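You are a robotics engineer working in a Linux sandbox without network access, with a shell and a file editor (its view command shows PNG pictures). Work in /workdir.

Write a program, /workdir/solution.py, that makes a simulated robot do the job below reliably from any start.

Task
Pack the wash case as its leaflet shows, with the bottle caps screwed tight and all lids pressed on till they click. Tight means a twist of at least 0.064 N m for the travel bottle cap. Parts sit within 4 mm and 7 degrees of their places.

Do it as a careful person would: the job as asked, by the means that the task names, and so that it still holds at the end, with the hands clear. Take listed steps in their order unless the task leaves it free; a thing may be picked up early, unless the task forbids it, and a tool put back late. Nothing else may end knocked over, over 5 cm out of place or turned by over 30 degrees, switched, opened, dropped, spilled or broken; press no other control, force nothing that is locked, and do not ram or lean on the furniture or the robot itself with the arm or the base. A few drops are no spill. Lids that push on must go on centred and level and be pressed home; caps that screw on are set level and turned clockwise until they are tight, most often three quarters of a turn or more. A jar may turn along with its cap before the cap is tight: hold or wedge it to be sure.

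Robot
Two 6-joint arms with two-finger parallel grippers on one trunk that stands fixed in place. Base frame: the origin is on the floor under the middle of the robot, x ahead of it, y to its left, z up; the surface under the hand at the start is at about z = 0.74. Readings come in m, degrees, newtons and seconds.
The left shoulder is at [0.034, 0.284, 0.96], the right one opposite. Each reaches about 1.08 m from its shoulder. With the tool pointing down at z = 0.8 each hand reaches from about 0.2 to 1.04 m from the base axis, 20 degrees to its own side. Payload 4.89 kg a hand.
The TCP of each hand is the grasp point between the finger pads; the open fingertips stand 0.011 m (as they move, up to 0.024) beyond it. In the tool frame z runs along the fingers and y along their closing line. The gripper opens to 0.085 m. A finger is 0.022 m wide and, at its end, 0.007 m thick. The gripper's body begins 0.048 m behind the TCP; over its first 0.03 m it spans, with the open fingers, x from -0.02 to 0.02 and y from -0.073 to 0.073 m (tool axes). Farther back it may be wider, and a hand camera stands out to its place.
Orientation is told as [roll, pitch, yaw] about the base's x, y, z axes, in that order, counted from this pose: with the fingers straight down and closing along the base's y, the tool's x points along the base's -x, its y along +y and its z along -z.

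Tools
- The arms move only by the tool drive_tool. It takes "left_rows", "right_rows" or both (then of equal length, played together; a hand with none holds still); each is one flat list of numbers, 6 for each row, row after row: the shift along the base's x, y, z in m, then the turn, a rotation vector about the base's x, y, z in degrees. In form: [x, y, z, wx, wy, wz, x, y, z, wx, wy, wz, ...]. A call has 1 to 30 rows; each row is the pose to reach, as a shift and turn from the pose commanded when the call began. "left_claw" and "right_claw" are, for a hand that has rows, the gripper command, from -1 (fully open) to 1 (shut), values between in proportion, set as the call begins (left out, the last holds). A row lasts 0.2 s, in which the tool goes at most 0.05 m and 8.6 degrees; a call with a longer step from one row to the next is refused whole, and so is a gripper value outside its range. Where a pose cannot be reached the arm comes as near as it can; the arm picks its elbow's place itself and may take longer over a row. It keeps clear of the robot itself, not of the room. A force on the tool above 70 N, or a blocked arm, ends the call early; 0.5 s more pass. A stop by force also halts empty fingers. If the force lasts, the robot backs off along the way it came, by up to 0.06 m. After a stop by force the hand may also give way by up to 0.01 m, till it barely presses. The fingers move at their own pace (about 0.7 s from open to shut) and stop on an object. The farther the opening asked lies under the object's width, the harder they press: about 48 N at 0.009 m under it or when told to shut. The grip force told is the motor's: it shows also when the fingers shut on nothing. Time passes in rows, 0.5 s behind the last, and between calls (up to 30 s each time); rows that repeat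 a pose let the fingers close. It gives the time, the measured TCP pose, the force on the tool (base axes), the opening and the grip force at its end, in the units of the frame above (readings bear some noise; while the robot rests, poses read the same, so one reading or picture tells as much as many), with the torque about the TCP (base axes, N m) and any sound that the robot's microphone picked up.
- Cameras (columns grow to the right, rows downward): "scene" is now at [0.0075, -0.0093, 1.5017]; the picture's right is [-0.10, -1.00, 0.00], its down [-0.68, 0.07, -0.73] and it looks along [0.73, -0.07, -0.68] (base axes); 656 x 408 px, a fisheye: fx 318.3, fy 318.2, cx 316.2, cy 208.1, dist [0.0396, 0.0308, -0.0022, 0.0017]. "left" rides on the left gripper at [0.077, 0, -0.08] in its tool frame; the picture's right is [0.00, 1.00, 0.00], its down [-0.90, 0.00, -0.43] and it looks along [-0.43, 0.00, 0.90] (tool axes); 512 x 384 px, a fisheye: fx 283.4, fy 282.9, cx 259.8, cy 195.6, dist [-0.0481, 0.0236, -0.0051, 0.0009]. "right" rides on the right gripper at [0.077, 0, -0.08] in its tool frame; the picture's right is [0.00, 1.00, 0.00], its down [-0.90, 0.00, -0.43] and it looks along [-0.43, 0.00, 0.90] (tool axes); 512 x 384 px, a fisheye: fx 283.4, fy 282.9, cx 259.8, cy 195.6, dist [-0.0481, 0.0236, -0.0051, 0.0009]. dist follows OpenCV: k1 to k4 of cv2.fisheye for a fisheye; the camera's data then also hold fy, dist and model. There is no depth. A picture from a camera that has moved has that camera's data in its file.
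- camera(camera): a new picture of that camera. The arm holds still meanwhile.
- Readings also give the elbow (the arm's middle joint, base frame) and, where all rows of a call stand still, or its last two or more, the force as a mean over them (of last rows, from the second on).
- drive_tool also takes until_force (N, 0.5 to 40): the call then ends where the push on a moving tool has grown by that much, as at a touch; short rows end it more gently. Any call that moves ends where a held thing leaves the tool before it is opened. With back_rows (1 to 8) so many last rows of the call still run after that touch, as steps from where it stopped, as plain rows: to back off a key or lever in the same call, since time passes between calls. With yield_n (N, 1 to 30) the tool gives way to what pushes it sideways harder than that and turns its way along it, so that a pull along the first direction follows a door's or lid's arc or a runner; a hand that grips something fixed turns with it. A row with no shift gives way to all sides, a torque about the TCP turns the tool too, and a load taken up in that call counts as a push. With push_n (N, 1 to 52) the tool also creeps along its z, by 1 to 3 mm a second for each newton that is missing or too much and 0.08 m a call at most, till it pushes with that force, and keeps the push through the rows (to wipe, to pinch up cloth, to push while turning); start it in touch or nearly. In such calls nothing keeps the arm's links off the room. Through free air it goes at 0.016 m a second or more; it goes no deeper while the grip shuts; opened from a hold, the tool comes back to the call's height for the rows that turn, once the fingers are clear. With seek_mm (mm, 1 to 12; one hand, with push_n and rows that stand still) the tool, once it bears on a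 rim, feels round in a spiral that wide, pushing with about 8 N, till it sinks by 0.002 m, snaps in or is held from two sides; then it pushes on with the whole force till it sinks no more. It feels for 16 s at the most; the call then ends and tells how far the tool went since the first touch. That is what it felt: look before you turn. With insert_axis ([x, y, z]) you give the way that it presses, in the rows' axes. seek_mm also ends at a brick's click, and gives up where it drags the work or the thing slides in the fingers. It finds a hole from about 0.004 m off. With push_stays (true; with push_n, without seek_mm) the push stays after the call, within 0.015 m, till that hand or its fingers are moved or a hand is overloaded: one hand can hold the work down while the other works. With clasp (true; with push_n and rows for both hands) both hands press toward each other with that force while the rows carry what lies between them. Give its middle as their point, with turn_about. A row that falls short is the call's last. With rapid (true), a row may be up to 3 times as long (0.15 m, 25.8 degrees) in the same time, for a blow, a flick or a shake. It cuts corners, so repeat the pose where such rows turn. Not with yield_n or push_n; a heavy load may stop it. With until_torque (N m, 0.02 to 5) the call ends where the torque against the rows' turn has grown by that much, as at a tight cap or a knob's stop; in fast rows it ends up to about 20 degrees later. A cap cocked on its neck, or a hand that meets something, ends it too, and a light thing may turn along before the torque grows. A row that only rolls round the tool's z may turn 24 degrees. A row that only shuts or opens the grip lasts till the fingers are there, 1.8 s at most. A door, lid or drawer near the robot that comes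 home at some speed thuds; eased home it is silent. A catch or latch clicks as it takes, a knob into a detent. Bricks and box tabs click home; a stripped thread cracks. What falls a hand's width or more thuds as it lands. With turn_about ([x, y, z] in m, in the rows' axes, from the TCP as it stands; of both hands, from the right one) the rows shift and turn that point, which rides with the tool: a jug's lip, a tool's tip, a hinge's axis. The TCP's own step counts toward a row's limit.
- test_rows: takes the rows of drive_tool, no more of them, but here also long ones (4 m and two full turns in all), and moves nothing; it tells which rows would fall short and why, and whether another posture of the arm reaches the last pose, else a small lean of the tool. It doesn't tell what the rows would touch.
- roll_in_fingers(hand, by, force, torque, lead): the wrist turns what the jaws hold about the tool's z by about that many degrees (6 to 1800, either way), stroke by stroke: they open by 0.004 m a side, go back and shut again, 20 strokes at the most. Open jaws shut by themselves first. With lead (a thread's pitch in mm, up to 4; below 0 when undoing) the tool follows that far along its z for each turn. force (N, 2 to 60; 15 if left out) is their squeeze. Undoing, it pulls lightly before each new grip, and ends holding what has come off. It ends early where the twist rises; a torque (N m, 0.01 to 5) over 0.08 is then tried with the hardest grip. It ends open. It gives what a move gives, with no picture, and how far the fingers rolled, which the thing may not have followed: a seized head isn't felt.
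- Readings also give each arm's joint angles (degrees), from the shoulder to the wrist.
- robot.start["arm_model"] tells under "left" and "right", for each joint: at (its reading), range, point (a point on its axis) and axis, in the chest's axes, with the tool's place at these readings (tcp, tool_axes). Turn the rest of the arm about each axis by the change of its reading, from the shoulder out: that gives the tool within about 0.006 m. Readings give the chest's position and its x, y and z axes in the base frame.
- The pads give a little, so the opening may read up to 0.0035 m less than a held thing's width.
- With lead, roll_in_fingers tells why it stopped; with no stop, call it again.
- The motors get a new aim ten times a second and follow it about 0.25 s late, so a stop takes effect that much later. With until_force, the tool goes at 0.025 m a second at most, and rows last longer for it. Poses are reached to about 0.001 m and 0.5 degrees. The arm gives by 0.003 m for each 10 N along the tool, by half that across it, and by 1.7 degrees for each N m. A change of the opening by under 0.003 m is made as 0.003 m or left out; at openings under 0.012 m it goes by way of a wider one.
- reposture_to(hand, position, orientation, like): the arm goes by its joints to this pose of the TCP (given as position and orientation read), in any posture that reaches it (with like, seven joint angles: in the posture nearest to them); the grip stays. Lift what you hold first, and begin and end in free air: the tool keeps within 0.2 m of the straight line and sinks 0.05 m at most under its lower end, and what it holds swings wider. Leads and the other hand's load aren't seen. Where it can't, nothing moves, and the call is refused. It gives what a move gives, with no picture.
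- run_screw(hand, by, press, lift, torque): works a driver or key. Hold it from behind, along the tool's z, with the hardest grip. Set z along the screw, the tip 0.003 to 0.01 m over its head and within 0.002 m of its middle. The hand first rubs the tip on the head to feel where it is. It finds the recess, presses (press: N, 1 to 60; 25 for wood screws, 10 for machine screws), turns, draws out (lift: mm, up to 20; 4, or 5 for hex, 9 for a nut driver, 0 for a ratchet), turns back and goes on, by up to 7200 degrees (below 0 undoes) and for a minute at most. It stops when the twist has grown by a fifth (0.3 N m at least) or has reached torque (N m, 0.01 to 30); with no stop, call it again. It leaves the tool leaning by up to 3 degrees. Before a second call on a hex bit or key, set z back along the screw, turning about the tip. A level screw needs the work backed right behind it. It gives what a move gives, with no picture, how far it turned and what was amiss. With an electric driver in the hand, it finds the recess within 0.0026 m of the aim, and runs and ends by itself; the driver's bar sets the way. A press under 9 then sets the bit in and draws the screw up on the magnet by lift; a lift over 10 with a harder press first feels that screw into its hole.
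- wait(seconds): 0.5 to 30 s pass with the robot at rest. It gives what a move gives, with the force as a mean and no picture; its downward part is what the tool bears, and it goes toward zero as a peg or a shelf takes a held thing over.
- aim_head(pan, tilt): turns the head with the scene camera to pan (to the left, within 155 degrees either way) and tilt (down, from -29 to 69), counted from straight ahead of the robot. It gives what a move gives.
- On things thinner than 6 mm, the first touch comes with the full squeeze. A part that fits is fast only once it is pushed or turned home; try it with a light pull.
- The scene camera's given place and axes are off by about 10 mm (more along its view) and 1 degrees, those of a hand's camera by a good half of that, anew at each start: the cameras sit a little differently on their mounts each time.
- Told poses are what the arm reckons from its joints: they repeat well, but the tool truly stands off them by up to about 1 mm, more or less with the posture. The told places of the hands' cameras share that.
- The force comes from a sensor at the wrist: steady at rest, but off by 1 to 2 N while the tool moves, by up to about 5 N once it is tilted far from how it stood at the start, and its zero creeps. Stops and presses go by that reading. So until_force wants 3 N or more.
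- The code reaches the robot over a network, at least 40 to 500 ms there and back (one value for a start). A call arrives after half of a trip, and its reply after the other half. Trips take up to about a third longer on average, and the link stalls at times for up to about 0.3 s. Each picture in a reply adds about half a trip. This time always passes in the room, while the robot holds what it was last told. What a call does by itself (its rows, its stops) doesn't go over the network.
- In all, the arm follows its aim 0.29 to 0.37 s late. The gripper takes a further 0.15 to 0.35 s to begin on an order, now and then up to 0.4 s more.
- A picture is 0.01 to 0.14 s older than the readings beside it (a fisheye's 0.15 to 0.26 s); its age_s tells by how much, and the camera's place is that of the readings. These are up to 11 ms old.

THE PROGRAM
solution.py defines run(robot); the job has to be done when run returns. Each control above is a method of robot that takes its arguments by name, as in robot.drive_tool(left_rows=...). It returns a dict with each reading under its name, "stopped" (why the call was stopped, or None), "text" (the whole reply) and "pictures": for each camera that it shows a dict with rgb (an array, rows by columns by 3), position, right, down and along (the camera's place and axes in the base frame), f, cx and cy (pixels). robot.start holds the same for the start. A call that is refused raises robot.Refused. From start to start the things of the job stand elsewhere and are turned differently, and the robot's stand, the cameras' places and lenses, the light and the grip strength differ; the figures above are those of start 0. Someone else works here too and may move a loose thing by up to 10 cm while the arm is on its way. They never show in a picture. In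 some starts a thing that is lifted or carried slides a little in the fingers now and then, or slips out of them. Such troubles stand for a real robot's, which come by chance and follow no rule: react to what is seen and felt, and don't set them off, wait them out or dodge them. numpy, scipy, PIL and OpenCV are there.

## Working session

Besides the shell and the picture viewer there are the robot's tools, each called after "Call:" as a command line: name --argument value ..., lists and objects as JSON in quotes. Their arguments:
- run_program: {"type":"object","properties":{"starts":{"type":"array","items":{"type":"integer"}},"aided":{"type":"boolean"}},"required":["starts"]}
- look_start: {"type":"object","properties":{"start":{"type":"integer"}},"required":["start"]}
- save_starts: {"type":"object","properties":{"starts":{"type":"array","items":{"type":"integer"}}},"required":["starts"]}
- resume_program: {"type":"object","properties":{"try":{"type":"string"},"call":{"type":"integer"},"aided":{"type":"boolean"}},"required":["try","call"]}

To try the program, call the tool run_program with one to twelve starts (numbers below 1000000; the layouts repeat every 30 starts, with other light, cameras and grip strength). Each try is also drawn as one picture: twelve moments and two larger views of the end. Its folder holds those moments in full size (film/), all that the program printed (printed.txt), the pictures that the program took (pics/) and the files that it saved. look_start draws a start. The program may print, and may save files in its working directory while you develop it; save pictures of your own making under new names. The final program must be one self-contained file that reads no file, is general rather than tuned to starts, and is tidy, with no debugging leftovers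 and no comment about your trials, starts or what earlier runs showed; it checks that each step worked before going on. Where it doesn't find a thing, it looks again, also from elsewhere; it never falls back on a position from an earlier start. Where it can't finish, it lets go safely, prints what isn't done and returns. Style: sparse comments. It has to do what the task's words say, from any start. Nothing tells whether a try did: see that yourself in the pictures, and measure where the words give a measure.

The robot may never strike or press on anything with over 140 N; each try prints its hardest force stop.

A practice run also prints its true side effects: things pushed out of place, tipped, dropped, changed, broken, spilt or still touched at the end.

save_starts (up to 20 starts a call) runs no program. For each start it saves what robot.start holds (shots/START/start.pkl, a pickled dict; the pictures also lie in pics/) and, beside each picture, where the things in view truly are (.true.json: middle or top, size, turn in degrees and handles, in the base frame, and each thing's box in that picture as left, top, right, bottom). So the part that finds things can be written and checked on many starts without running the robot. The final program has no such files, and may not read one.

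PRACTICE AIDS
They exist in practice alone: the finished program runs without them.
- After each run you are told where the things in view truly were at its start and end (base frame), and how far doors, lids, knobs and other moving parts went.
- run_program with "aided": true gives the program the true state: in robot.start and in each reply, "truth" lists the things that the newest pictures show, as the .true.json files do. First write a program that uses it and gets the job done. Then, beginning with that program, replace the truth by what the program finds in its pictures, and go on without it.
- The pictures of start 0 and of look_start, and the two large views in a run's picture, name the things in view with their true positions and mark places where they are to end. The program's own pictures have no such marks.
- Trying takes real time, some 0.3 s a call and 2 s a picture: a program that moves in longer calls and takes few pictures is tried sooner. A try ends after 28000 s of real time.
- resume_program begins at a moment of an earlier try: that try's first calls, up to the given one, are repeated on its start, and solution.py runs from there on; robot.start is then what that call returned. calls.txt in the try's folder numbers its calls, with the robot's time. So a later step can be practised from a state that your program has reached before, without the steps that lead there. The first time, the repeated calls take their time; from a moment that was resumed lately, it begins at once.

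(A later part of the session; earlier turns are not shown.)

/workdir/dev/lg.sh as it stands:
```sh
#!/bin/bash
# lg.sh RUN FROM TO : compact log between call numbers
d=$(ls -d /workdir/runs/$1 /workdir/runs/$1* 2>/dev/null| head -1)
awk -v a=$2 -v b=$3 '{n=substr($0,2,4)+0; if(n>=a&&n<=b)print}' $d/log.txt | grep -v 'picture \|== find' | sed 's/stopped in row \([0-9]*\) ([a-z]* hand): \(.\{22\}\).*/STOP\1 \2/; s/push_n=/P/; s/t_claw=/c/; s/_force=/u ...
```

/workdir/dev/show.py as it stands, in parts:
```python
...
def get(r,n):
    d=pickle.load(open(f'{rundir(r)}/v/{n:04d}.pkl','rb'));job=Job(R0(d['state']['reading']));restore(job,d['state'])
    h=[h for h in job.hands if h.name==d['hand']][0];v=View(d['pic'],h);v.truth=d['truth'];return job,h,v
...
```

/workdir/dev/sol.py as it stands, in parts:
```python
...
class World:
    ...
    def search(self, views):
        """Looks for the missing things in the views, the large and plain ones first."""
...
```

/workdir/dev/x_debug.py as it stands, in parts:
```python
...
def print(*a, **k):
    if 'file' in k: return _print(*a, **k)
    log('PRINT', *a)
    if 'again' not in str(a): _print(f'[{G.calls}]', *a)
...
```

```bash
cd /workdir/dev; ./lg.sh 035_start16 160 345 'errs' | grep -v 'fit wash case\|fit day\|fit night\|fit soap\|fit tooth' | cut -c1-170
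```

```text
160 l n1 d[0. 0.03 0.] w[-0.04 -0.01 -0.] -> p [947.8 329.6 795.4] o [-0.1 6.1 -120.] F [0. 0. 0.1] T [0.0, 0.0, 0.0] g44.0/0 
161 l n7 d[0.16 0.09 -24.77] w[-0.04 -0.01 -0.] uf7 -> p [948.8 330.5 771.] o [-0.1 6.1 -120.] F [0.5 -0.6 0.5] T [0.08, 0.08, 0.01] g44.0/0 
163 l n5 d[0. 0. 0.] w[0. 0. 0.] c0.482 -> p [948.8 330.6 771.1] o [0.1 5.7 -119.9] F [0.6 -0.3 0.5] T [0.04, 0.08, 0.0] g30.0/38 
164 == place left
165 l n4 d[-6.48 -12.85 12.37] w[-0.03 0. 16.1] -> p [941.9 317.6 783.8] o [0.2 6. -104.1] F [0.4 0. 0.2] T [0.0, 0.07, -0.01] g30.0/38 
165 DROP shampoo bottle's cap height 13
166 l n5 d[-9.37 -18.74 -0.2] w[-0.07 0.03 40.31] c0.176 -> p [933.1 298.6 783.6] o [0.4 5.9 -63.7] F [0.7 0.2 0.1] T [0.02, 0.09, 0.01] g34.8/0 
167 l n2 d[0. 0. 0.] w[0. 0. 0.] -> p [933.1 298.6 783.6] o [0.4 5.9 -63.8] F [0.1 0.2 0.1] T [-0.04, 0.03, -0.01] g34.8/0 
167 PRINT the shampoo bottle's cap slipped out of the fingers; trying again
168 l n6 d[0. 0. 109.14] w[-0. 0. 0.] -> p [932.8 298.3 892.5] o [0.4 5.8 -63.8] F [0.2 -0.2 -0.5] T [0.03, 0.03, -0.01] g34.8/0 
169 l n16 d[-33.46 8.58 3.96] w[-21.21 -26.53 49.36] -> p [899. 306.7 896.6] o [-0.4 -26.9 -12.7] F [0. -1.8 1.2] T [0.25, 0.08, 0.09] g34.8/0 
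171 l n6 d[-0.45 -2.86 -0.06] w[0.1 -0.05 5.] -> p [899. 304.3 895.8] o [-0.4 -27. -7.7] F [0.3 -2.1 1.2] T [0.28, 0.12, 0.11] g34.8/0 
173 l n8 d[44.91 -6.27 4.21] w[2.71 18.81 -0.01] -> p [943.5 297.9 900.2] o [0.2 -8.2 -7.9] F [-0.1 -0.5 0.4] T [0.07, -0.01, 0.0] g34.8/0 
175 l n17 d[-24. -30.55 -3.95] w[10.01 -17.72 74.27] -> p [919.4 267.5 896.5] o [0. -26.8 67.] F [0.7 0.1 -0.4] T [0.02, 0.09, 0.01] g34.8/0 
176 RECOGNISE shampoo bottle's cap True [0.93 0.3 0.76] views 4 lean 0 err [-0.08 0.41 0.25] parent False truth [0.936, 0.313, 0.75] 0
177 l n17 d[-91.27 -175.51 -6.36] w[-17.29 22.17 -57.16] c-0.0353 -> p [828.3 92.3 889.8] o [0.1 -0.4 8.8] F [0.4 0.1 -0.1] T [-0.01, 0.06, -0.01] g44.0/0 
178 fit shampoo bottle give0.7 54/56=0.89 move [0.36 0.13 -0.] [0. 0. 0.]
178 == pick shampoo bottle's cap left Hold(width=30, tips=6, yaw=0.0, aside=0.0, cost=0.0) lean 0 rest 0 cost 0.0
179 l n12 d[108.01 221.49 0.08] w[-0.05 0.11 -2.38] c-0.0353 -> p [936.1 313.9 889.5] o [0. -0.2 6.6] F [0.4 -0.4 0.1] T [0.05, 0.05, 0.0] g44.0/0 
181 l n1 d[0.26 0.01 0.] w[-0.01 0.06 -0.05] -> p [936.1 313.8 889.6] o [0. -0.2 6.6] F [0.4 -0.3 0.5] T [0.03, 0.04, -0.01] g44.0/0 
182 l n22 d[0.13 -0.05 -95.23] w[-0.01 0.06 -0.05] uf7 -> p [936.5 313.9 794.6] o [0. -0.2 6.6] F [0.3 -0.6 0.3] T [0.08, 0.03, 0.0] g44.0/0 
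184 l n1 d[-0.05 0.18 0.] w[-0.01 0.06 -0.05] -> p [936.5 313.9 794.7] o [0.1 0.4 6.6] F [0.2 -0.2 0.5] T [0.03, 0.01, 0.0] g44.0/0 
185 l n7 d[-0.01 -0. -24.91] w[-0.02 -0.12 -0.05] uf7 -> p [936.7 313.7 769.4] o [0.1 0.4 6.6] F [0.2 -0.2 0.6] T [0.02, 0.03, 0.0] g44.0/0 
187 l n5 d[0. 0. 0.] w[0. 0. 0.] c0.482 -> p [936.6 313.7 769.7] o [0. 0. 6.3] F [0.8 -0.1 0.7] T [0.01, 0.1, 0.0] g29.6/38 
188 == place left
189 l n26 d[-107.96 -221.87 103.58] w[-0.13 -0.07 -107.97] -> p [828.5 91.6 873.1] o [0. 0. -101.4] F [0.3 -0.6 0.] T [0.08, 0.05, -0.01] g32.0/25 
190 SLID? [21.04 -0. 19.86] [0. 10.65 -0.]
190 fit shampoo bottle give0.7 31/33=0.82 move [-2.19 -0.05 0.] [0. 0. -0.]
191 l n1 d[0.19 -0.1 0.] w[0. 0. -0.13] -> p [828.5 91.7 873.3] o [0. 0.1 -101.9] F [0. -0.3 0.3] T [0.04, 0.01, -0.01] g32.0/25 
192 l n4 d[0.07 0.02 -8.51] w[-0.03 0.01 0.09] uf6 -> p [828.5 91.8 865.] o [0. 0.1 -101.9] F [0.1 -0.5 0.2] T [0.07, 0.01, 0.0] g32.0/25 
193 l n2 d[0.07 -0.01 -1.59] w[-0.03 0.01 0.09] -> p [829.1 91.8 863.2] o [0. 0.1 -101.9] F [0.3 -0.3 0.6] T [0.04, 0.04, 0.01] g32.0/25 
194 l n8 d[-0.11 -0.01 -6.] w[-0.03 0.01 0.09] -> p [829.3 91.7 857.6] o [0. 0.1 -101.4] F [0.4 -0.5 0.3] T [0.07, 0.07, 0.0] g32.0/25 
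195 l n7 d[0. 0. -8.] w[0. 0. -0.] uf5 -> p [828.9 91.8 850.3] o [0. 0.1 -101.4] F [0.2 -0.5 2.5] T [0.04, -0.01, 0.02] g32.0/26 
195 LOWER shampoo bottle's cap straight felt [0.1 -0.2 -0.3] height -2.4
196 l n5 d[0. 0. 0.] w[0. 0. 0.] c0.188 -> p [828.9 91.8 851.2] o [0. 0.1 -101.4] F [0. -0.3 3.9] T [0.08, 0.08, 0.0] g36.0/1 
197 l n5 d[0. 0. 41.94] w[0. 0. 0.] -> p [828.6 91.8 890.8] o [0. 0.1 -101.4] F [0.2 -0.1 -0.1] T [0.01, 0.03, -0.02] g34.8/0 
198 fit shampoo bottle's cap give0.7 39/90=0.41 move [-0.15 -0.34 0.] [0. 0. 0.]
198 == screw shampoo bottle's cap
199 l n23 d[0. 0. 0.22] w[-0.01 -0.03 169.42] c-0.0353 -> p [828.9 91.8 891.8] o [0. 0. 67.8] F [0.2 -0.5 -0.4] T [0.06, 0.01, 0.0] g43.6/0 
200 l n13 d[0.12 0.32 -1.18] w[0.01 0. 80.67] c-0.0353 -> p [828.5 91.9 890.4] o [0. -0.2 148.6] F [0. -0.3 -0.1] T [0.03, 0.0, 0.0] g43.6/0 
201 fit shampoo bottle's cap give0.7 31/90=0.33 move [0.73 0.63 0.] [0. 0. -0.]
202 l n10 d[0.02 -0.71 -37.47] w[-0.03 -0.05 -0.12] uf7 -> p [828.7 91.1 852.6] o [0. -0.2 148.6] F [0.4 -0.2 0.1] T [0.03, 0.05, 0.01] g43.6/0 
203 l n5 d[0. 0. 0.] w[0. 0. 0.] c1 -> p [828.7 91.1 852.9] o [0. -0.2 148.6] F [0.8 -0.4 0.9] T [0.08, 0.09, 0.01] g33.6/39 
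204 l n6 d[0. 0. 0.] w[0. 0. 0.] P20 -> p [830. 91.1 852.6] o [-0.1 0.3 148.5] F [-0.5 -0.5 19.6] T [0.04, 0.06, 0.01] g33.6/39 
205 l n21 d[0.01 0.14 0.] w[0. -0. -165.] P20 ut0.095 -> p [829.9 90.8 853.] o [-0.1 0.3 145.9] F [0.4 -0.4 1.5] T [0.01, 0.04, 0.0] g33.2/39 STOP2 the torque grew by the
206 l n6 d[0. 0. 0.] w[0. 0. 0.] P20 -> p [831.3 90.3 852.7] o [-0.2 0.6 146.1] F [-1.9 -0.9 19.9] T [0.06, 0.18, 0.0] g33.2/38 
207 l n21 d[-2.41 0.79 0.] w[0. -0. -167.64] P20 ut0.095 -> p [831.5 90.5 853.] o [-0.7 0.9 133.9] F [0.8 0.3 2.8] T [-0.04, 0.11, -0.01] g33.2/38 STOP3 the torque grew b
208 l n6 d[0. 0. 0.] w[0. 0. 0.] P1 -> p [832.3 90.4 853.] o [-0.6 0.9 134.1] F [-0.1 -0.6 2.] T [0.07, 0.01, -0.01] g33.2/38 
209 l n5 d[0. 0. 0.] w[0. 0. 0.] c0.0941 -> p [832.1 90.5 852.5] o [-0.6 0.9 134.1] F [0.2 -0.9 0.4] T [0.12, 0.02, 0.01] g38.8/0 
209 PRINT the shampoo bottle's cap binds before it is down; trying again
209 == screw shampoo bottle's cap
210 l n2 d[0. 0. 38.39] w[-0. -0. -0.] -> p [832.1 90.4 890.8] o [-0.7 0.9 134.1] F [0. -0.2 -0.4] T [0.03, -0.01, -0.02] g38.8/0 
211 l n7 d[-3.07 0.85 -1.03] w[0.03 1.13 14.44] c-0.0353 -> p [828.9 91.5 889.7] o [0.1 0.1 148.6] F [0.5 -0.5 0.] T [0.06, 0.08, 0.0] g44.0/0 
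212 fit shampoo bottle's cap give0.7 33/90=0.35 move [-0.19 -0.75 0.] [0. 0. 0.]
213 l n10 d[0.14 -0.11 -37.16] w[0.04 0.01 -0.07] uf7 -> p [829.1 91.4 852.8] o [0.1 0.1 148.6] F [0.1 -0.1 0.4] T [0.02, 0.01, -0.02] g44.0/0 
214 l n5 d[0. 0. 0.] w[0. 0. 0.] c1 -> p [829.1 91.4 853.] o [0.1 0.1 148.6] F [0.2 -0.3 0.5] T [0.04, 0.02, -0.01] g29.6/39 
215 l n6 d[0. 0. 0.] w[0. 0. 0.] P20 -> p [830.2 90.4 852.8] o [0.1 0.8 148.5] F [-1. -0.8 19.4] T [-0.05, -0.01, -0.01] g29.6/39 
216 l n21 d[-0.09 -0.09 0.] w[0. -0. -165.] P20 ut0.095 -> p [830.6 91.1 853.] o [-0.2 0.6 137.9] F [-0.1 -0.6 2.1] T [0.07, 0.04, 0.01] g29.6/39 STOP3 the torque grew by
217 l n6 d[0. 0. 0.] w[0. 0. 0.] P20 -> p [831.7 90.6 852.7] o [-0.4 1.2 138.1] F [-2.2 -0.2 19.7] T [0.0, -0.04, -0.01] g29.6/39 
218 l n21 d[-3.35 -0.03 0.] w[-0. 0. -167.63] P20 ut0.095 -> p [831.5 90.9 853.] o [-0.4 1.2 132.4] F [-0.3 -0.8 3.] T [0.07, 0.08, 0.0] g29.6/39 STOP3 the torque grew by
219 l n6 d[0. 0. 0.] w[0. 0. 0.] P1 -> p [832.1 90.9 853.1] o [-0.5 1.2 132.6] F [-0.2 -0.1 1.9] T [0.0, 0.0, -0.01] g29.6/39 
220 l n5 d[0. 0. 0.] w[0. 0. 0.] c0.0941 -> p [832.1 91. 852.2] o [-0.5 1.2 132.6] F [0.1 -0.4 0.1] T [0.06, 0.03, 0.0] g38.4/0 
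220 PRINT the shampoo bottle's cap binds before it is down; trying again
220 == screw shampoo bottle's cap
221 l n2 d[0. 0. 38.54] w[-0. 0. 0.] -> p [832.3 90.8 891.5] o [-0.5 1.2 132.6] F [0.8 -0.1 -0.4] T [0.02, 0.11, -0.01] g38.4/0 
222 l n8 d[-2.94 0.37 -1.28] w[0.42 1.22 15.91] c-0.0353 -> p [829.3 91.9 889.3] o [0.1 0.1 148.3] F [0.4 -0.3 0.2] T [0.04, 0.07, -0.02] g44.4/0 
223 fit shampoo bottle's cap give0.7 28/90=0.29 move [-0.31 -0.19 0.] [0. 0. -0.]
224 l n10 d[-0.15 -0.11 -36.94] w[0.04 0.01 -0.05] uf7 -> p [829.4 91.9 853.] o [0.1 0.1 148.3] F [0.7 -0.6 0.1] T [0.08, 0.08, 0.0] g44.4/0 
225 l n5 d[0. 0. 0.] w[0. 0. 0.] c1 -> p [829.4 91.9 853.2] o [0.1 0.1 148.3] F [0.1 -0.3 0.6] T [0.03, 0.01, 0.0] g34.0/38 
226 l n6 d[0. 0. 0.] w[0. 0. 0.] P20 -> p [830. 90.9 852.1] o [-0.3 0.6 148.3] F [-0.7 -0.9 20.8] T [0.14, 0.08, -0.01] g33.6/39 
227 l n21 d[-0.26 -0.37 0.] w[-0. 0. -165.] P20 ut0.095 -> p [830.3 91.1 851.3] o [-0.4 0.3 133.4] F [-0.7 -0.3 1.8] T [-0.01, -0.01, 0.0] g29.6/39 STOP4 the torque grew 
228 l n6 d[0. 0. 0.] w[0. 0. 0.] P20 -> p [831.2 90.8 850.7] o [-0.6 0.9 133.7] F [-2.3 -0.6 19.6] T [-0.03, -0.03, -0.02] g29.6/39 
229 l n21 d[-2.84 0.13 0.] w[0. -0. -165.43] P20 ut0.095 -> p [831.9 90.4 851.4] o [-0.7 0.7 129.6] F [-1. -1. 3.4] T [0.09, 0.03, -0.01] g29.6/39 STOP3 the torque grew b
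230 l n6 d[0. 0. 0.] w[0. 0. 0.] P1 -> p [831.7 90.3 851.4] o [-0.7 0.7 130.3] F [0. -0.2 2.3] T [-0.01, 0.03, -0.02] g29.6/39 
231 l n5 d[0. 0. 0.] w[0. 0. 0.] c0.0941 -> p [831.8 90.5 850.2] o [-0.7 0.7 130.3] F [0.1 -0.1 0.3] T [0.02, 0.01, -0.01] g38.0/0 
231 PRINT the shampoo bottle's cap binds before it is down; trying again
231 == screw shampoo bottle's cap
232 l n3 d[0. 0. 40.31] w[-0. -0. 0.] -> p [831.8 90.6 891.2] o [-0.8 0.8 130.3] F [0.1 -0.2 -0.3] T [0.02, 0.01, -0.02] g38.0/0 
233 l n8 d[-2.96 0.87 -1.22] w[-0.08 1.03 18.38] c-0.0353 -> p [829.1 91.6 889.7] o [-0.1 0.1 148.7] F [0.3 -0.1 0.1] T [0.01, 0.05, 0.01] g44.0/0 
234 fit shampoo bottle's cap give0.7 27/90=0.28 move [-1.28 -0.12 0.] [0. 0. 0.]
235 l n10 d[0.07 -0.02 -38.86] w[-0.01 0.04 -0.1] uf7 -> p [829.1 91.6 850.7] o [-0.1 0.1 148.7] F [0.4 -0.5 0.4] T [0.06, 0.05, 0.0] g44.0/0 
236 l n5 d[0. 0. 0.] w[0. 0. 0.] c1 -> p [829.1 91.5 850.9] o [-0.1 0.1 148.7] F [0.3 -0.6 0.5] T [0.07, 0.04, -0.01] g33.6/38 
237 l n6 d[0. 0. 0.] w[0. 0. 0.] P20 -> p [829.9 91. 849.9] o [-0.2 0.7 148.7] F [-0.5 -1.4 19.2] T [0.01, 0.05, 0.01] g33.6/38 
238 l n21 d[-0.03 -0.12 0.] w[0. 0. -165.] P20 ut0.095 -> p [829.9 92. 847.9] o [-0.4 0.6 128.3] F [-0.7 -0.6 3.6] T [0.08, 0.03, 0.0] g29.6/38 STOP4 the torque grew by t
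239 l n6 d[0. 0. 0.] w[0. 0. 0.] P20 -> p [831.5 91.6 847.7] o [-0.8 1.1 128.5] F [-1.9 1. 19.7] T [0.02, -0.06, 0.0] g29.6/38 
240 l n21 d[-1.58 -1.38 0.] w[-0. -0. -166.71] P20 ut0.095 -> p [831.8 91.8 848.1] o [-0.9 1.2 124.7] F [-0.3 -0.4 1.7] T [0.05, 0.04, -0.02] g29.6/37 STOP3 the torque gr
241 l n6 d[0. 0. 0.] w[0. 0. 0.] P1 -> p [831.8 91.9 848.1] o [-1. 1.2 124.9] F [0.1 0. 2.3] T [-0.01, 0.04, -0.01] g29.6/37 
242 l n5 d[0. 0. 0.] w[0. 0. 0.] c0.0941 -> p [831.8 91.9 847.2] o [-1. 1.2 124.9] F [0.2 0. 0.4] T [-0.01, 0.03, -0.01] g38.4/0 
242 ######## pack shower gel bottle's cap cpu 33
243 l n3 d[0. 0. 43.7] w[0. -0. 0.] -> p [832.4 91.9 891.] o [-1. 1.2 124.9] F [0.1 -0.7 -0.4] T [0.09, 0.0, -0.02] g38.4/0 
244 l n12 d[-4.5 -48.94 1.03] w[-16.65 -3.96 -36.35] c-0.0353 -> p [827.6 43.5 892.1] o [0. 17.9 88.3] F [-0.2 -0.4 0.7] T [0.09, -0.03, 0.02] g44.4/0 
245 fit shower gel bottle give0.7 56/60=0.86 move [0.04 0.54 0.] [0. 0. 0.]
245 == pick shower gel bottle's cap left Hold(width=30, tips=6, yaw=0.0, aside=0.0, cost=0.0) lean 18 rest 0 cost 1.6
246 l n11 d[127.01 32.36 0.09] w[-0.03 -0.01 41.67] c-0.0353 -> p [954.3 74.8 891.8] o [-0.2 18. 130.] F [-0.4 -1.6 1.1] T [0.24, -0.03, 0.05] g44.4/0 
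248 l n1 d[-0.8 -0. 0.] w[-0.04 0.04 -0.02] -> p [954.2 74.8 891.8] o [-0.2 18. 130.] F [-0.7 -1.4 0.9] T [0.21, -0.08, 0.06] g44.4/0 
249 l n22 d[-0.16 0.14 -95.19] w[-0.04 0.04 -0.02] uf7 -> p [953.9 75.7 796.6] o [-0.2 18. 130.] F [-0.1 -1.4 1.8] T [0.25, 0.03, 0.04] g44.0/0 
251 l n1 d[-0.08 0.09 0.] w[-0.04 0.04 -0.02] -> p [953.4 75.9 796.8] o [0.3 18. 130.1] F [0.1 -2. 0.9] T [0.31, 0.03, 0.06] g44.4/0 
252 l n7 d[0.08 -0.13 -24.86] w[0.06 -0.07 -0.] uf7 -> p [953.3 75.7 772.1] o [0.3 18. 130.1] F [-0.1 -1.5 1.1] T [0.24, 0.01, 0.05] g44.0/0 
254 l n5 d[0. 0. 0.] w[0. 0. 0.] c0.482 -> p [953.3 75.7 772.2] o [0.3 18. 130.1] F [0.1 -1.9 1.5] T [0.31, 0.05, 0.05] g29.6/38 
255 == place left
256 l n19 d[-123.58 -32.22 103.7] w[-0.02 0.21 -71.44] -> p [889.7 38.2 843.7] o [0.2 17.9 77.9] F [0.4 -0.9 -0.1] T [0.13, 0.06, -0.03] g21.6/0 STOP11 the held thing lef
256 PRINT the shower gel bottle's cap slipped out of the fingers; trying again
257 l n3 d[0. 0. 50.82] w[0. -0. 0.] -> p [889. 38. 894.7] o [0.2 17.9 77.9] F [-0.3 -1. 0.] T [0.14, -0.05, -0.01] g21.6/0 
258 l n28 d[-16.38 36.19 54.11] w[4.55 -63.61 -156.83] -> p [872.4 74. 948.6] o [8.4 -25.6 -91.3] F [-0.6 -1.5 0.6] T [0.22, -0.05, 0.07] g21.6/0 
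259 l n5 d[4.7 1.46 4.16] w[-3.39 -0.1 -12.72] -> p [877.1 76.1 953.] o [9.1 -28.9 -104.] F [-0.6 -1.5 0.7] T [0.23, -0.06, 0.05] g21.6/0 
261 l n16 d[-20.52 -27.45 2.51] w[-1.87 8.48 74.79] -> p [857.2 48.7 955.2] o [-0.1 -27.1 -25.] F [0.5 -1.8 1.2] T [0.27, 0.14, 0.08] g21.6/0 
263 l n7 d[23.66 -11.13 4.23] w[4.69 9.99 0.01] -> p [881. 37.6 959.5] o [0.1 -16.2 -25.1] F [0.1 -1.2 0.7] T [0.18, 0.04, 0.02] g21.6/0 
265 l n17 d[-31.38 -22.48 -6.7] w[-5.1 -15.46 75.3] -> p [849.2 14.9 953.4] o [-8.9 -28.6 54.] F [0.8 -0.2 0.5] T [0.02, 0.13, 0.01] g21.6/0 
266 fit shower gel bottle's cap give2 11/360=0.03 move [-1.55 -1.51 0.45] [0. 0. -0.01]
266 RECOGNISE shower gel bottle's cap True [0.89 0.03 0.82] views 4 lean 76 err [0.66 -2.99 1.15] parent False truth [0.908, 0.037, 0.755] 90
266 == stage shower gel bottle's cap
266 == pick shower gel bottle's cap right Hold(width=30, tips=6, yaw=0.0, aside=0.0, cost=0.0) lean 24 rest 0 cost 8.6
267 l n24 d[-429.38 255.05 76.98] w[-5.51 30.49 -50.61] -> p [419.9 269.5 1029.5] o [0. 0.2 0.2] F [0.9 -0.3 -0.6] T [0.04, 0.12, 0.0] g21.6/0 
268 r n30 d[496.53 284.44 -136.33] w[33.81 46.05 -82.38] c-0.0353 -> p [916.3 14.3 893.] o [-10.3 50.9 -94.3] F [0.7 0.9 0.8] T [-0.19, 0.1, 0.05] g44.4/0 
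269 r n1 d[0. 0. 0.] w[0. -0. -0.] c-0.0353 -> p [916.3 14.3 893.2] o [-10.2 50.9 -94.2] F [0.6 0.9 0.7] T [-0.19, 0.1, 0.04] g44.4/0 
270 PRINT something stands in the way of the shower gel bottle's cap; trying again
270 == stage shower gel bottle's cap
270 == pick shower gel bottle's cap left Hold(width=30, tips=6, yaw=0.0, aside=0.0, cost=0.0) lean 102 rest 90 cost 32.6
271 r n30 d[-496.38 -284.4 136.57] w[-33.82 -45.89 82.53] -> p [420.3 -269.4 1030.2] o [0.1 -0.3 -0.1] F [-0.4 0. -0.1] T [0.01, -0.04, -0.02] g44.4/0 
272 r n1 d[0. 0. 0.] w[0. 0. 0.] -> p [420.4 -269.3 1030.2] o [0.1 -0.2 -0.1] F [-0.8 -0.3 0.1] T [0.04, -0.09, -0.01] g44.4/0 
273 l n27 d[493.26 -233.62 -134.03] w[-18.01 25.05 97.71] c-0.0353 -> p [913.3 36.4 896.5] o [7.3 26.4 101.6] F [-0.9 -0.8 1.] T [0.16, -0.11, 0.06] g43.6/0 
275 l n1 d[1.86 -1.41 0.] w[0.03 -0.02 0.11] -> p [915.3 35.2 896.] o [7.3 26.4 101.6] F [-0.2 -1.3 0.9] T [0.22, -0.03, 0.02] g43.6/0 
276 l n19 d[-0.06 -0.1 -83.26] w[0.03 -0.02 0.03] uf7 -> p [915. 35.2 812.8] o [7.3 26.4 101.6] F [-0.7 -1.6 0.7] T [0.24, -0.09, 0.05] g43.6/0 
277 fit shower gel bottle's cap give6 39/90=0.41 move [-0.79 2.48 0.] [0. 0. 1.35]
278 l n1 d[0.03 -0.1 0.] w[0.03 -0.02 0.03] -> p [915. 35.2 812.9] o [7.3 26.4 101.6] F [-0.7 -1.4 1.1] T [0.24, -0.1, 0.06] g43.6/0 
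279 l n11 d[-4.63 -0.79 -41.82] w[0.03 -0.02 0.03] uf7 -> p [910.7 34. 770.6] o [7.3 26.4 101.6] F [-0.2 -1.3 1.1] T [0.22, -0.03, 0.02] g43.6/0 
280 fit shower gel bottle's cap give6 43/90=0.45 move [0.31 0.52 0.] [0. -0. -1.09]
281 l n5 d[0. 0. 0.] w[0. 0. 0.] c0.482 -> p [910.7 34. 770.9] o [7.2 25.9 101.5] F [0. -1.2 0.7] T [0.18, -0.01, 0.02] g29.6/38 
282 fit shower gel bottle's cap give1.0 23/48=0.43 move [0.52 0.52 0.] [0. 0. -0.01]
282 == set_down left 
283 l n30 d[-189.22 152.31 10.23] w[6.81 -17.71 -108.53] -> p [720.9 186.6 780.6] o [-0.4 11.6 -10.1] F [0.6 0.4 -0.9] T [-0.04, 0.12, 0.01] g29.6/38 
284 l n2 d[-0. -0. 0.] w[0. 0. 0.] -> p [720.8 186.7 780.6] o [-0.4 11.6 -10.] F [0.4 0.4 -1.1] T [-0.06, 0.08, 0.01] g29.6/38 
286 l n12 d[0.15 -0.08 -17.89] w[0.13 -0.03 -0.05] uf5 -> p [722.1 186.4 771.3] o [-0.4 11.6 -10.] F [0.5 0.3 0.1] T [-0.05, 0.08, 0.01] g29.6/38 STOP10 the force on the 
287 l n5 d[0. 0. 0.] w[0. 0. 0.] c-0.0353 -> p [722.1 186.4 771.3] o [-0.4 11.6 -10.] F [0.6 0.4 -0.4] T [-0.07, 0.09, 0.02] g44.4/0 
288 l n9 d[0. 0. 120.69] w[0. 0. 0.] -> p [721.6 186.5 891.9] o [-0.4 11.6 -10.] F [0.4 0.3 -1.4] T [-0.04, 0.08, -0.01] g44.4/0 
288 PRINT the shower gel bottle's cap is to be gripped anew; trying again
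289 l n21 d[6.61 33.24 0.65] w[-33.08 -26.2 -80.92] -> p [728.2 219.3 892.3] o [0.4 -27.1 -94.5] F [0. -2.5 0.4] T [0.34, 0.0, -0.01] g44.4/0 
291 l n15 d[-35.34 -22.96 0.09] w[-0.04 0.11 74.96] -> p [692.9 196.3 892.7] o [0. -27.1 -19.6] F [0.3 -1.9 1.6] T [0.29, 0.15, 0.1] g44.4/0 
293 l n9 d[60.86 -21.36 -2.62] w[9.01 25.49 0.05] -> p [753.9 174.8 889.6] o [0.3 -0.1 -19.6] F [-0.4 0.2 -0.5] T [-0.04, -0.07, -0.01] g44.4/0 
295 l n18 d[-47.68 -18.65 2.72] w[8.88 -27.57 73.55] -> p [706.4 156.2 892.5] o [0.2 -27. 55.5] F [1.3 0.2 -0.4] T [0.0, 0.15, 0.04] g44.4/0 
296 fit shower gel bottle's cap give2 2/70=0.03 move [0.34 -1.87 0.] [0. 0. -0.04]
296 RECOGNISE shower gel bottle's cap True [0.73 0.19 0.75] views 4 lean 91 err [0.44 0.54 0.52] parent False truth [0.735, 0.191, 0.755] 90
296 == stage shower gel bottle's cap
296 == pick shower gel bottle's cap left Hold(width=30, tips=6, yaw=0.0, aside=0.0, cost=0.0) lean 60 rest 0 cost 16.5
297 l n15 d[14.79 60.02 8.78] w[-18.11 -12.38 -62.02] c-0.0353 -> p [720.7 216.5 901.7] o [-23.3 -28.9 4.] F [-0.4 -3.2 1.4] T [0.44, 0.04, 0.23] g44.4/0 
299 l n1 d[0.26 -0.33 0.] w[-0.06 0.05 0.18] -> p [720.7 216.4 901.7] o [-23.3 -28.9 4.] F [-0.2 -3.2 1.5] T [0.44, 0.07, 0.22] g44.4/0 
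300 l n20 d[0.16 -0.1 -85.55] w[-0.06 0.05 0.02] uf7 -> p [721.3 215.8 816.1] o [-23.3 -28.9 4.] F [0. -2.3 1.7] T [0.35, 0.11, 0.14] g44.4/0 
302 l n1 d[-1.03 -0.02 0.] w[-0.06 0.05 1.83] -> p [720.1 215.5 816.] o [-23.9 -28.8 6.4] F [-0.3 -2.4 1.5] T [0.36, 0.08, 0.18] g44.4/0 
303 l n11 d[-1.48 -14.76 -40.15] w[0.1 0.04 -0.07] uf7 -> p [718.9 201.5 776.1] o [-23.9 -28.8 6.4] F [-0.2 -2.4 1.6] T [0.36, 0.09, 0.18] g44.4/0 
305 l n5 d[0. 0. 0.] w[0. 0. 0.] c0.482 -> p [718.9 201.4 776.4] o [-23.6 -28.7 6.3] F [-1. -3.3 4.6] T [0.4, 0.02, 0.24] g29.2/38 
306 == set_down left 
307 l n30 d[-6.77 134.48 6.04] w[104.4 26.63 -104.85] -> p [711.9 335.6 782.] o [-0.4 56.8 -124.4] F [1.7 0. -0.5] T [0.05, 0.11, 0.13] g29.2/37 
308 l n4 d[-0.35 6.96 -2.04] w[2.26 -2.27 -5.59] -> p [711.9 342.3 779.8] o [0.5 60.2 -129.6] F [1.9 -0.1 0.2] T [-0.01, 0.15, 0.14] g29.2/38 
310 l n12 d[-0.08 0.11 -17.96] w[-0.08 0.05 0.04] uf5 -> p [711.9 342.3 768.2] o [0.6 60.2 -129.6] F [2.2 0. 0.8] T [0.0, 0.13, 0.13] g29.2/38 STOP11 the force on the too
311 l n5 d[0. 0. 0.] w[0. 0. 0.] c-0.0353 -> p [711.8 342.3 768.2] o [0.5 60.2 -129.6] F [1.5 -0.1 0.2] T [-0.01, 0.15, 0.11] g44.0/0 
312 l n9 d[0. 0. 120.45] w[0. 0. 0.] -> p [711.6 342.5 888.8] o [0.5 60.2 -129.6] F [1.4 -0.3 -1.] T [0.12, 0.05, 0.1] g44.0/0 
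312 PRINT the shower gel bottle's cap is to be gripped anew; trying again
313 l n30 d[-15.34 7.03 3.96] w[-90.54 -51.75 108.36] -> p [696.1 349.3 892.9] o [0. -24.5 10.] F [1.2 -1.5 1.] T [0.19, 0.19, 0.07] g44.0/0 
314 l n4 d[-3.94 1.81 0.01] w[0.63 -2.94 4.97] -> p [692.8 351.6 892.8] o [-0.1 -27.2 15.] F [0.9 -1.2 0.4] T [0.15, 0.13, 0.06] g44.0/0 
316 l n14 d[60.41 -3.84 -2.63] w[2.49 27.5 -39.28] -> p [752.4 347.9 889.9] o [-0.2 -0.2 -25.] F [0. -0.5 -0.7] T [0.06, -0.02, -0.01] g44.0/0 
318 l n20 d[-38.69 -20.11 2.64] w[11.57 -27.93 93.04] -> p [714.2 327.6 892.8] o [-0.1 -27.2 69.8] F [1. 0.3 -0.4] T [-0.02, 0.13, 0.03] g44.0/0 
319 fit shower gel bottle's cap give2 0/31=0.00 move [0. -0. 0.] [0. 0. 0.]
319 RECOGNISE shower gel bottle's cap True [0.73 0.36 0.75] views 3 lean 0 err [0.21 0.49 0.25] parent False truth [0.726, 0.359, 0.75] 0
320 l n17 d[113. -286.62 -1.6] w[-33.23 3.41 27.91] c-0.0353 -> p [826.8 41. 890.8] o [0.2 5.9 98.6] F [0. -0.4 0.1] T [0.07, 0.0, 0.01] g44.0/0 
321 fit shower gel bottle give0.7 55/56=0.90 move [-0.05 0.42 0.] [0. 0. -0.]
321 == pick shower gel bottle's cap left Hold(width=30, tips=6, yaw=0.0, aside=0.0, cost=0.0) lean 6 rest 0 cost 0.2
322 l n26 d[-100.17 317.39 0.09] w[-0.09 0.02 -162.2] c-0.0353 -> p [726.8 358.7 890.7] o [0. 5.9 -63.5] F [0.7 0.2 -0.4] T [-0.01, 0.09, 0.0] g44.0/0 
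324 l n1 d[0.18 0.22 0.] w[0.03 0.01 -0.04] -> p [726.8 358.6 890.7] o [0. 5.9 -63.5] F [0.7 -0.2 -0.8] T [0.04, 0.08, 0.0] g44.0/0 
325 l n22 d[0.07 0.02 -95.29] w[0.03 0.01 -0.04] uf7 -> p [727. 358.7 796.] o [0. 5.9 -63.5] F [0.4 0.2 -0.5] T [-0.02, 0.03, 0.01] g44.0/0 
327 l n1 d[0.07 -0.32 0.] w[0.03 0.01 -0.04] -> p [727. 358.7 796.1] o [0. 5.9 -63.5] F [0.1 0. -0.2] T [0.0, 0.0, 0.01] g44.0/0 
328 l n8 d[0.03 -0.1 -25.11] w[0.03 0.01 -0.04] uf7 -> p [726.8 358.7 770.7] o [0. 5.9 -63.5] F [0.3 -0.1 -0.2] T [0.02, 0.03, 0.01] g44.0/0 
330 l n5 d[0. 0. 0.] w[0. 0. 0.] c0.482 -> p [726.8 358.7 770.9] o [0. 5.9 -64.] F [0.7 -0.2 0.] T [0.04, 0.09, 0.01] g29.6/38 
331 == place left
332 l n30 d[130.34 -309.45 103.18] w[-0.07 -0.01 -38.23] -> p [857.8 48.8 873.8] o [-0.1 6.1 -102.] F [0.7 -0.2 -0.2] T [0.05, 0.1, -0.01] g29.6/38 
333 l n5 d[-30.28 -9.77 0.5] w[-0. 0. 0.] -> p [827.2 39.1 873.7] o [-0.1 6.1 -102.] F [0.6 0. -0.2] T [0.03, 0.08, -0.01] g29.6/38 
334 fit shower gel bottle give0.7 25/30=0.71 move [0.16 -0.15 0.] [0. 0. 0.]
335 l n1 d[0.09 0.31 0.] w[-0.06 -0.02 0.08] -> p [827.3 39.1 873.6] o [-0.1 6.1 -102.] F [0.9 0.1 -0.5] T [0.01, 0.12, 0.0] g29.6/38 
336 l n4 d[-0.03 0.12 -8.11] w[-0.06 -0.02 0.06] uf6 -> p [827.1 39. 866.] o [-0.1 6.1 -102.] F [0.6 -0.3 -0.2] T [0.04, 0.07, 0.01] g29.6/38 
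337 l n2 d[0.03 0.15 -1.53] w[-0.06 -0.02 0.06] -> p [827.3 39.2 864.8] o [-0.1 6.1 -102.] F [0.7 0. 0.2] T [0.01, 0.09, 0.01] g29.6/37 
338 l n8 d[-0.03 0.09 -6.12] w[-0.06 -0.02 0.06] -> p [827.3 40.2 858.] o [0. 5.7 -101.7] F [0.4 -0.2 -0.4] T [0.02, 0.04, -0.01] g29.6/38 
339 l n7 d[0. 0. -8.] w[-0. -0. 0.] uf5 -> p [827.2 40. 853.8] o [0. 5.7 -101.7] F [0.2 -0.4 0.7] T [0.05, 0.02, 0.0] g29.6/38 STOP7 the force on the tool 
339 LOWER shower gel bottle's cap straight felt [-0.3 -0.2 -0.6] height -0.1
340 l n5 d[0. 0. 0.] w[0. 0. 0.] c0.188 -> p [827.2 40. 853.9] o [0. 5.7 -101.7] F [0.3 0.3 -0.1] T [-0.04, 0.04, 0.0] g34.4/0 
341 l n4 d[0. 0. 38.47] w[0. 0. 0.] -> p [827.5 39.8 891.7] o [0. 5.7 -101.7] F [0. 0. -0.9] T [0.01, -0.02, -0.02] g34.4/0 
342 fit shower gel bottle's cap give0.7 90/90=0.95 move [-0.02 -0.39 0.] [0. 0. 0.]
342 == screw shower gel bottle's cap
343 l n23 d[0. 0. -0.44] w[-1.81 -5.1 164.17] c-0.0353 -> p [827.3 39.7 891.5] o [-0.1 2.2 62.6] F [0. -0.9 -0.1] T [0.12, -0.01, -0.02] g44.4/0 
344 l n14 d[0.39 0.61 -1.58] w[2.08 0.58 86.03] c-0.0353 -> p [827.8 40.6 889.6] o [0.3 -0.1 148.7] F [0. -0.7 0.1] T [0.09, -0.01, -0.01] g44.4/0 
345 fit shower gel bottle's cap give0.7 87/90=0.92 move [-0.06 0.27 0.] [0. 0. 0.]
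```

```bash
cd /workdir/dev; python3 show.py 035_start16 188 190 198 201 234 245; python3 - <<'EOF'
from show import *
for n in (186,188,190,198,201,245):
    job,h,v=get('035_start16',n)
    print(n,[(u['centre'],u.get('tilt')) for u in v.truth if 'cap' in u['name']])
EOF
```

```text
186 [([0.912, -0.031, 0.75], 0), ([0.956, 0.072, 0.75], 0), ([0.936, 0.313, 0.75], 0)]
188 [([0.912, -0.031, 0.75], 0), ([0.956, 0.072, 0.75], 0), ([0.936, 0.313, 0.75], 0)]
190 [([0.912, -0.031, 0.75], 0), ([0.956, 0.072, 0.75], 0), ([0.828, 0.09, 0.899], 6)]
198 [([0.912, -0.031, 0.75], 0), ([0.956, 0.072, 0.75], 0), ([0.829, 0.089, 0.846], 88)]
201 [([0.912, -0.031, 0.75], 0), ([0.956, 0.072, 0.75], 0), ([0.829, 0.089, 0.846], 88)]
245 [([0.912, -0.031, 0.75], 0), ([0.956, 0.072, 0.75], 0), ([0.831, 0.087, 0.846], 105)]
```

View /workdir/pics/m.png

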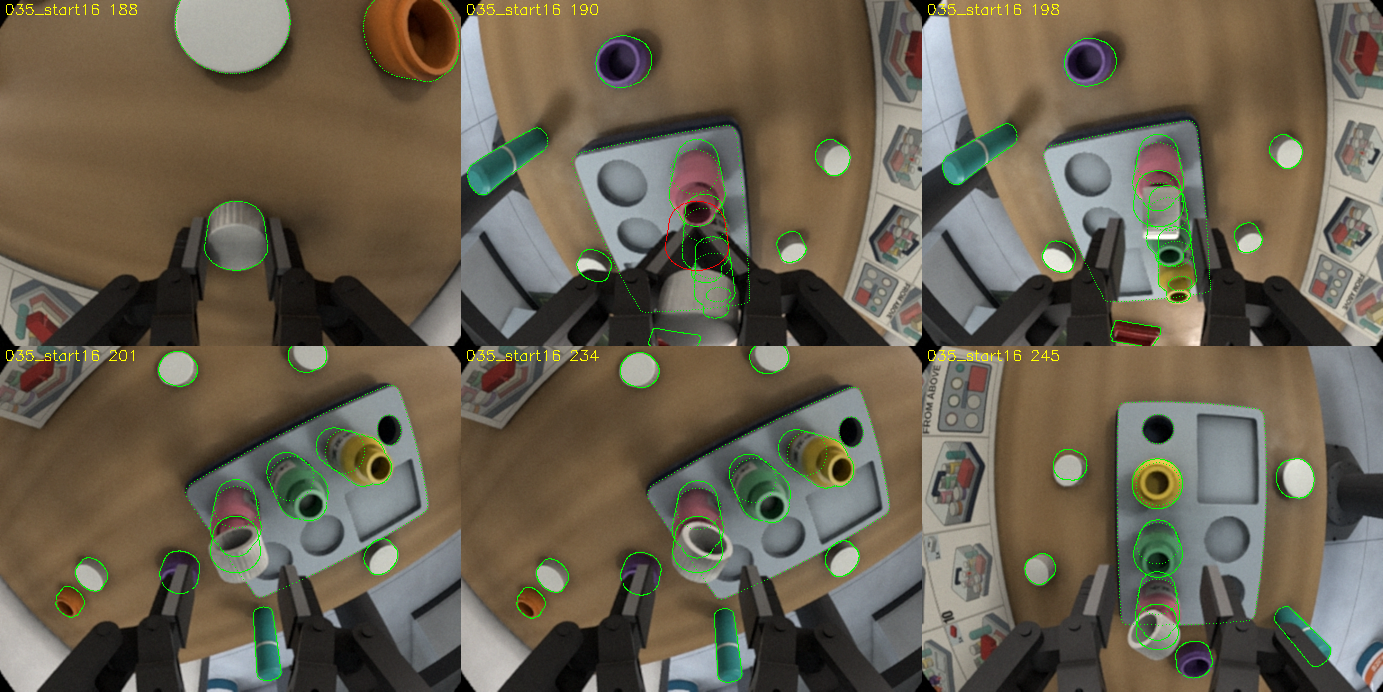

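```bash
cd /workdir/dev; cat sl3.py; cat > t16.py <<'EOF'
import glob,re,collections,numpy as np
D=collections.defaultdict(list)
for f in sorted(glob.glob('../runs/03[1345]_*/log.txt')):
    cur=None;stage=None
    for l in open(f,errors='ignore'):
        m=re.search(r'## pack (.*) cpu',l)
        if m:cur=m[1]
        m=re.search(r'== (\w+)',l)
        if m:stage=m[1]
        m=re.search(r'\[ *(\d+).*fit (.*) give0.7 (\d+)/(\d+)=([\d.]+) move \[(.*?)\]',l)
        if m and m[2]==cur:
            k=re.sub(r"shampoo|shower gel|conditioner|day|night",'',cur).strip()
            D[k,stage].append((float(m[5]),int(m[3]),int(m[4]),f.split('/')[2][:3]+'_'+f.split('/')[2][9:],int(m[1])))
for k,v in D.items():
    v.sort();print(k,len(v),'median',v[len(v)//2][0],v[:6])
EOF
python3 t16.py
```

```text
from sl2 import *
t0=time.time();N=0
for r,first,n,name,c,tilt,fresh in cases(sys.argv[1:]):
    if not fresh: continue
    job,h,v=get(r,n);t=h.load;N+=1
    j1,h1,v1=get(r,first);t1=thing(j1,name);t1.hold=t.hold;t1.set(h1.pose@t.local,h1)
    t.imprint=Imprint(t1,v1,j1.world.fingers(v1))
    mid=lambda:put(t.local,UP[None]*t.kind.height/2)[0]*1e3
    c0=mid();job.follow_slide(h,v);c1=mid()
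    if norm(c-c0)>3.2 or norm(c1-c0)>.01:print(r,n,name,'true',np.round(c-c0,1),'left',np.round(c-c1,1),'tilt',tilt,round(lean_of(t.pose)),flush=True)
print(N,time.time()-t0)
('bottle', 'find') 22 median 0.89 [(0.79, 48, 56, '031_28', 104), (0.79, 49, 57, '031_29', 129), (0.8, 49, 56, '031_25', 227), (0.82, 50, 56, '031_5', 93), (0.84, 51, 56, '031_24', 247), (0.84, 51, 56, '031_26', 325)]
("bottle's cap", 'find') 6 median 0.93 [(0.92, 87, 90, '031_29', 152), (0.93, 88, 90, '031_25', 256), (0.93, 88, 90, '031_25', 302), (0.93, 88, 90, '031_29', 243), (0.94, 89, 90, '031_25', 345), (0.95, 90, 90, '031_29', 197)]
("bottle's cap", 'screw') 86 median 0.92 [(0.28, 27, 90, '035_16', 234), (0.29, 28, 90, '035_16', 223), (0.33, 31, 90, '035_16', 201), (0.35, 33, 90, '035_16', 212), (0.8, 76, 90, '033_22', 253), (0.84, 80, 90, '035_9', 144)]
('toothbrush tube', 'find') 2 median 0.88 [(0.78, 51, 60, '031_29', 287), (0.88, 57, 60, '031_25', 389)]
('cream pot', 'find') 4 median 0.78 [(0.69, 35, 46, '031_29', 342), (0.77, 40, 47, '031_25', 543), (0.78, 38, 44, '031_29', 403), (0.83, 43, 47, '031_25', 456)]
("cream pot's lid", 'find') 3 median 0.92 [(0.91, 86, 90, '031_29', 426), (0.92, 87, 90, '031_25', 696), (0.94, 89, 90, '031_25', 663)]
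('soap dish', 'find') 1 median 0.47 [(0.47, 27, 52, '031_25', 797)]
('soap', 'find') 1 median 0.81 [(0.81, 77, 90, '031_25', 852)]
('bottle', 'place') 76 median 0.88 [(0.77, 47, 56, '033_5', 93), (0.77, 48, 57, '033_3', 72), (0.8, 48, 55, '035_9', 95), (0.8, 49, 56, '033_28', 105), (0.8, 49, 56, '035_16', 70), (0.82, 49, 55, '034_2', 93)]
("bottle's cap", 'place') 77 median 0.94 [(0.41, 39, 90, '035_16', 198), (0.84, 80, 90, '033_27', 132), (0.87, 83, 90, '033_5', 207), (0.88, 84, 90, '035_10', 417), (0.89, 85, 90, '034_0', 148), (0.89, 85, 90, '034_8', 199)]
('toothbrush tube', 'place') 25 median 0.85 [(0.74, 48, 60, '033_20', 256), (0.74, 48, 60, '033_27', 277), (0.74, 48, 60, '035_7', 459), (0.75, 49, 60, '034_8', 377), (0.78, 51, 60, '034_2', 349), (0.8, 52, 60, '033_5', 251)]
('cream pot', 'place') 49 median 0.84 [(0.73, 38, 47, '035_4', 437), (0.76, 39, 46, '033_22', 316), (0.76, 39, 46, '034_1', 396), (0.77, 40, 47, '033_22', 338), (0.78, 40, 46, '033_24', 346), (0.78, 40, 46, '034_1', 374)]
("cream pot's lid", 'place') 46 median 0.93 [(0.77, 73, 90, '035_10', 620), (0.82, 78, 90, '033_28', 377), (0.83, 79, 90, '033_20', 325), (0.83, 79, 90, '033_28', 347), (0.84, 80, 90, '033_24', 408), (0.84, 80, 90, '034_6', 583)]
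('soap dish', 'place') 23 median 0.7 [(0.46, 26, 52, '033_25', 383), (0.47, 27, 52, '033_29', 493), (0.54, 31, 52, '033_20', 385), (0.63, 60, 90, '035_13', 605), (0.64, 43, 62, '035_9', 493), (0.65, 43, 61, '035_10', 680)]
('soap', 'place') 21 median 0.8 [(0.66, 63, 90, '033_28', 429), (0.68, 65, 90, '033_5', 416), (0.71, 67, 90, '035_7', 620), (0.74, 70, 90, '033_25', 406), (0.74, 70, 90, '034_6', 635), (0.76, 72, 90, '033_27', 461)]
('soap dish lid', 'place') 21 median 0.83 [(0.73, 48, 61, '033_28', 460), (0.75, 53, 66, '033_3', 500), (0.76, 50, 61, '035_16', 835), (0.77, 51, 61, '033_29', 549), (0.77, 51, 61, '034_2', 655), (0.77, 54, 65, '033_24', 505)]
('wash case lid', 'place') 21 median 0.93 [(0.74, 70, 90, '034_1', 732), (0.8, 76, 90, '035_13', 832), (0.84, 80, 90, '033_26', 474), (0.86, 82, 90, '033_24', 535), (0.86, 82, 90, '034_8', 774), (0.89, 85, 90, '033_29', 588)]
```

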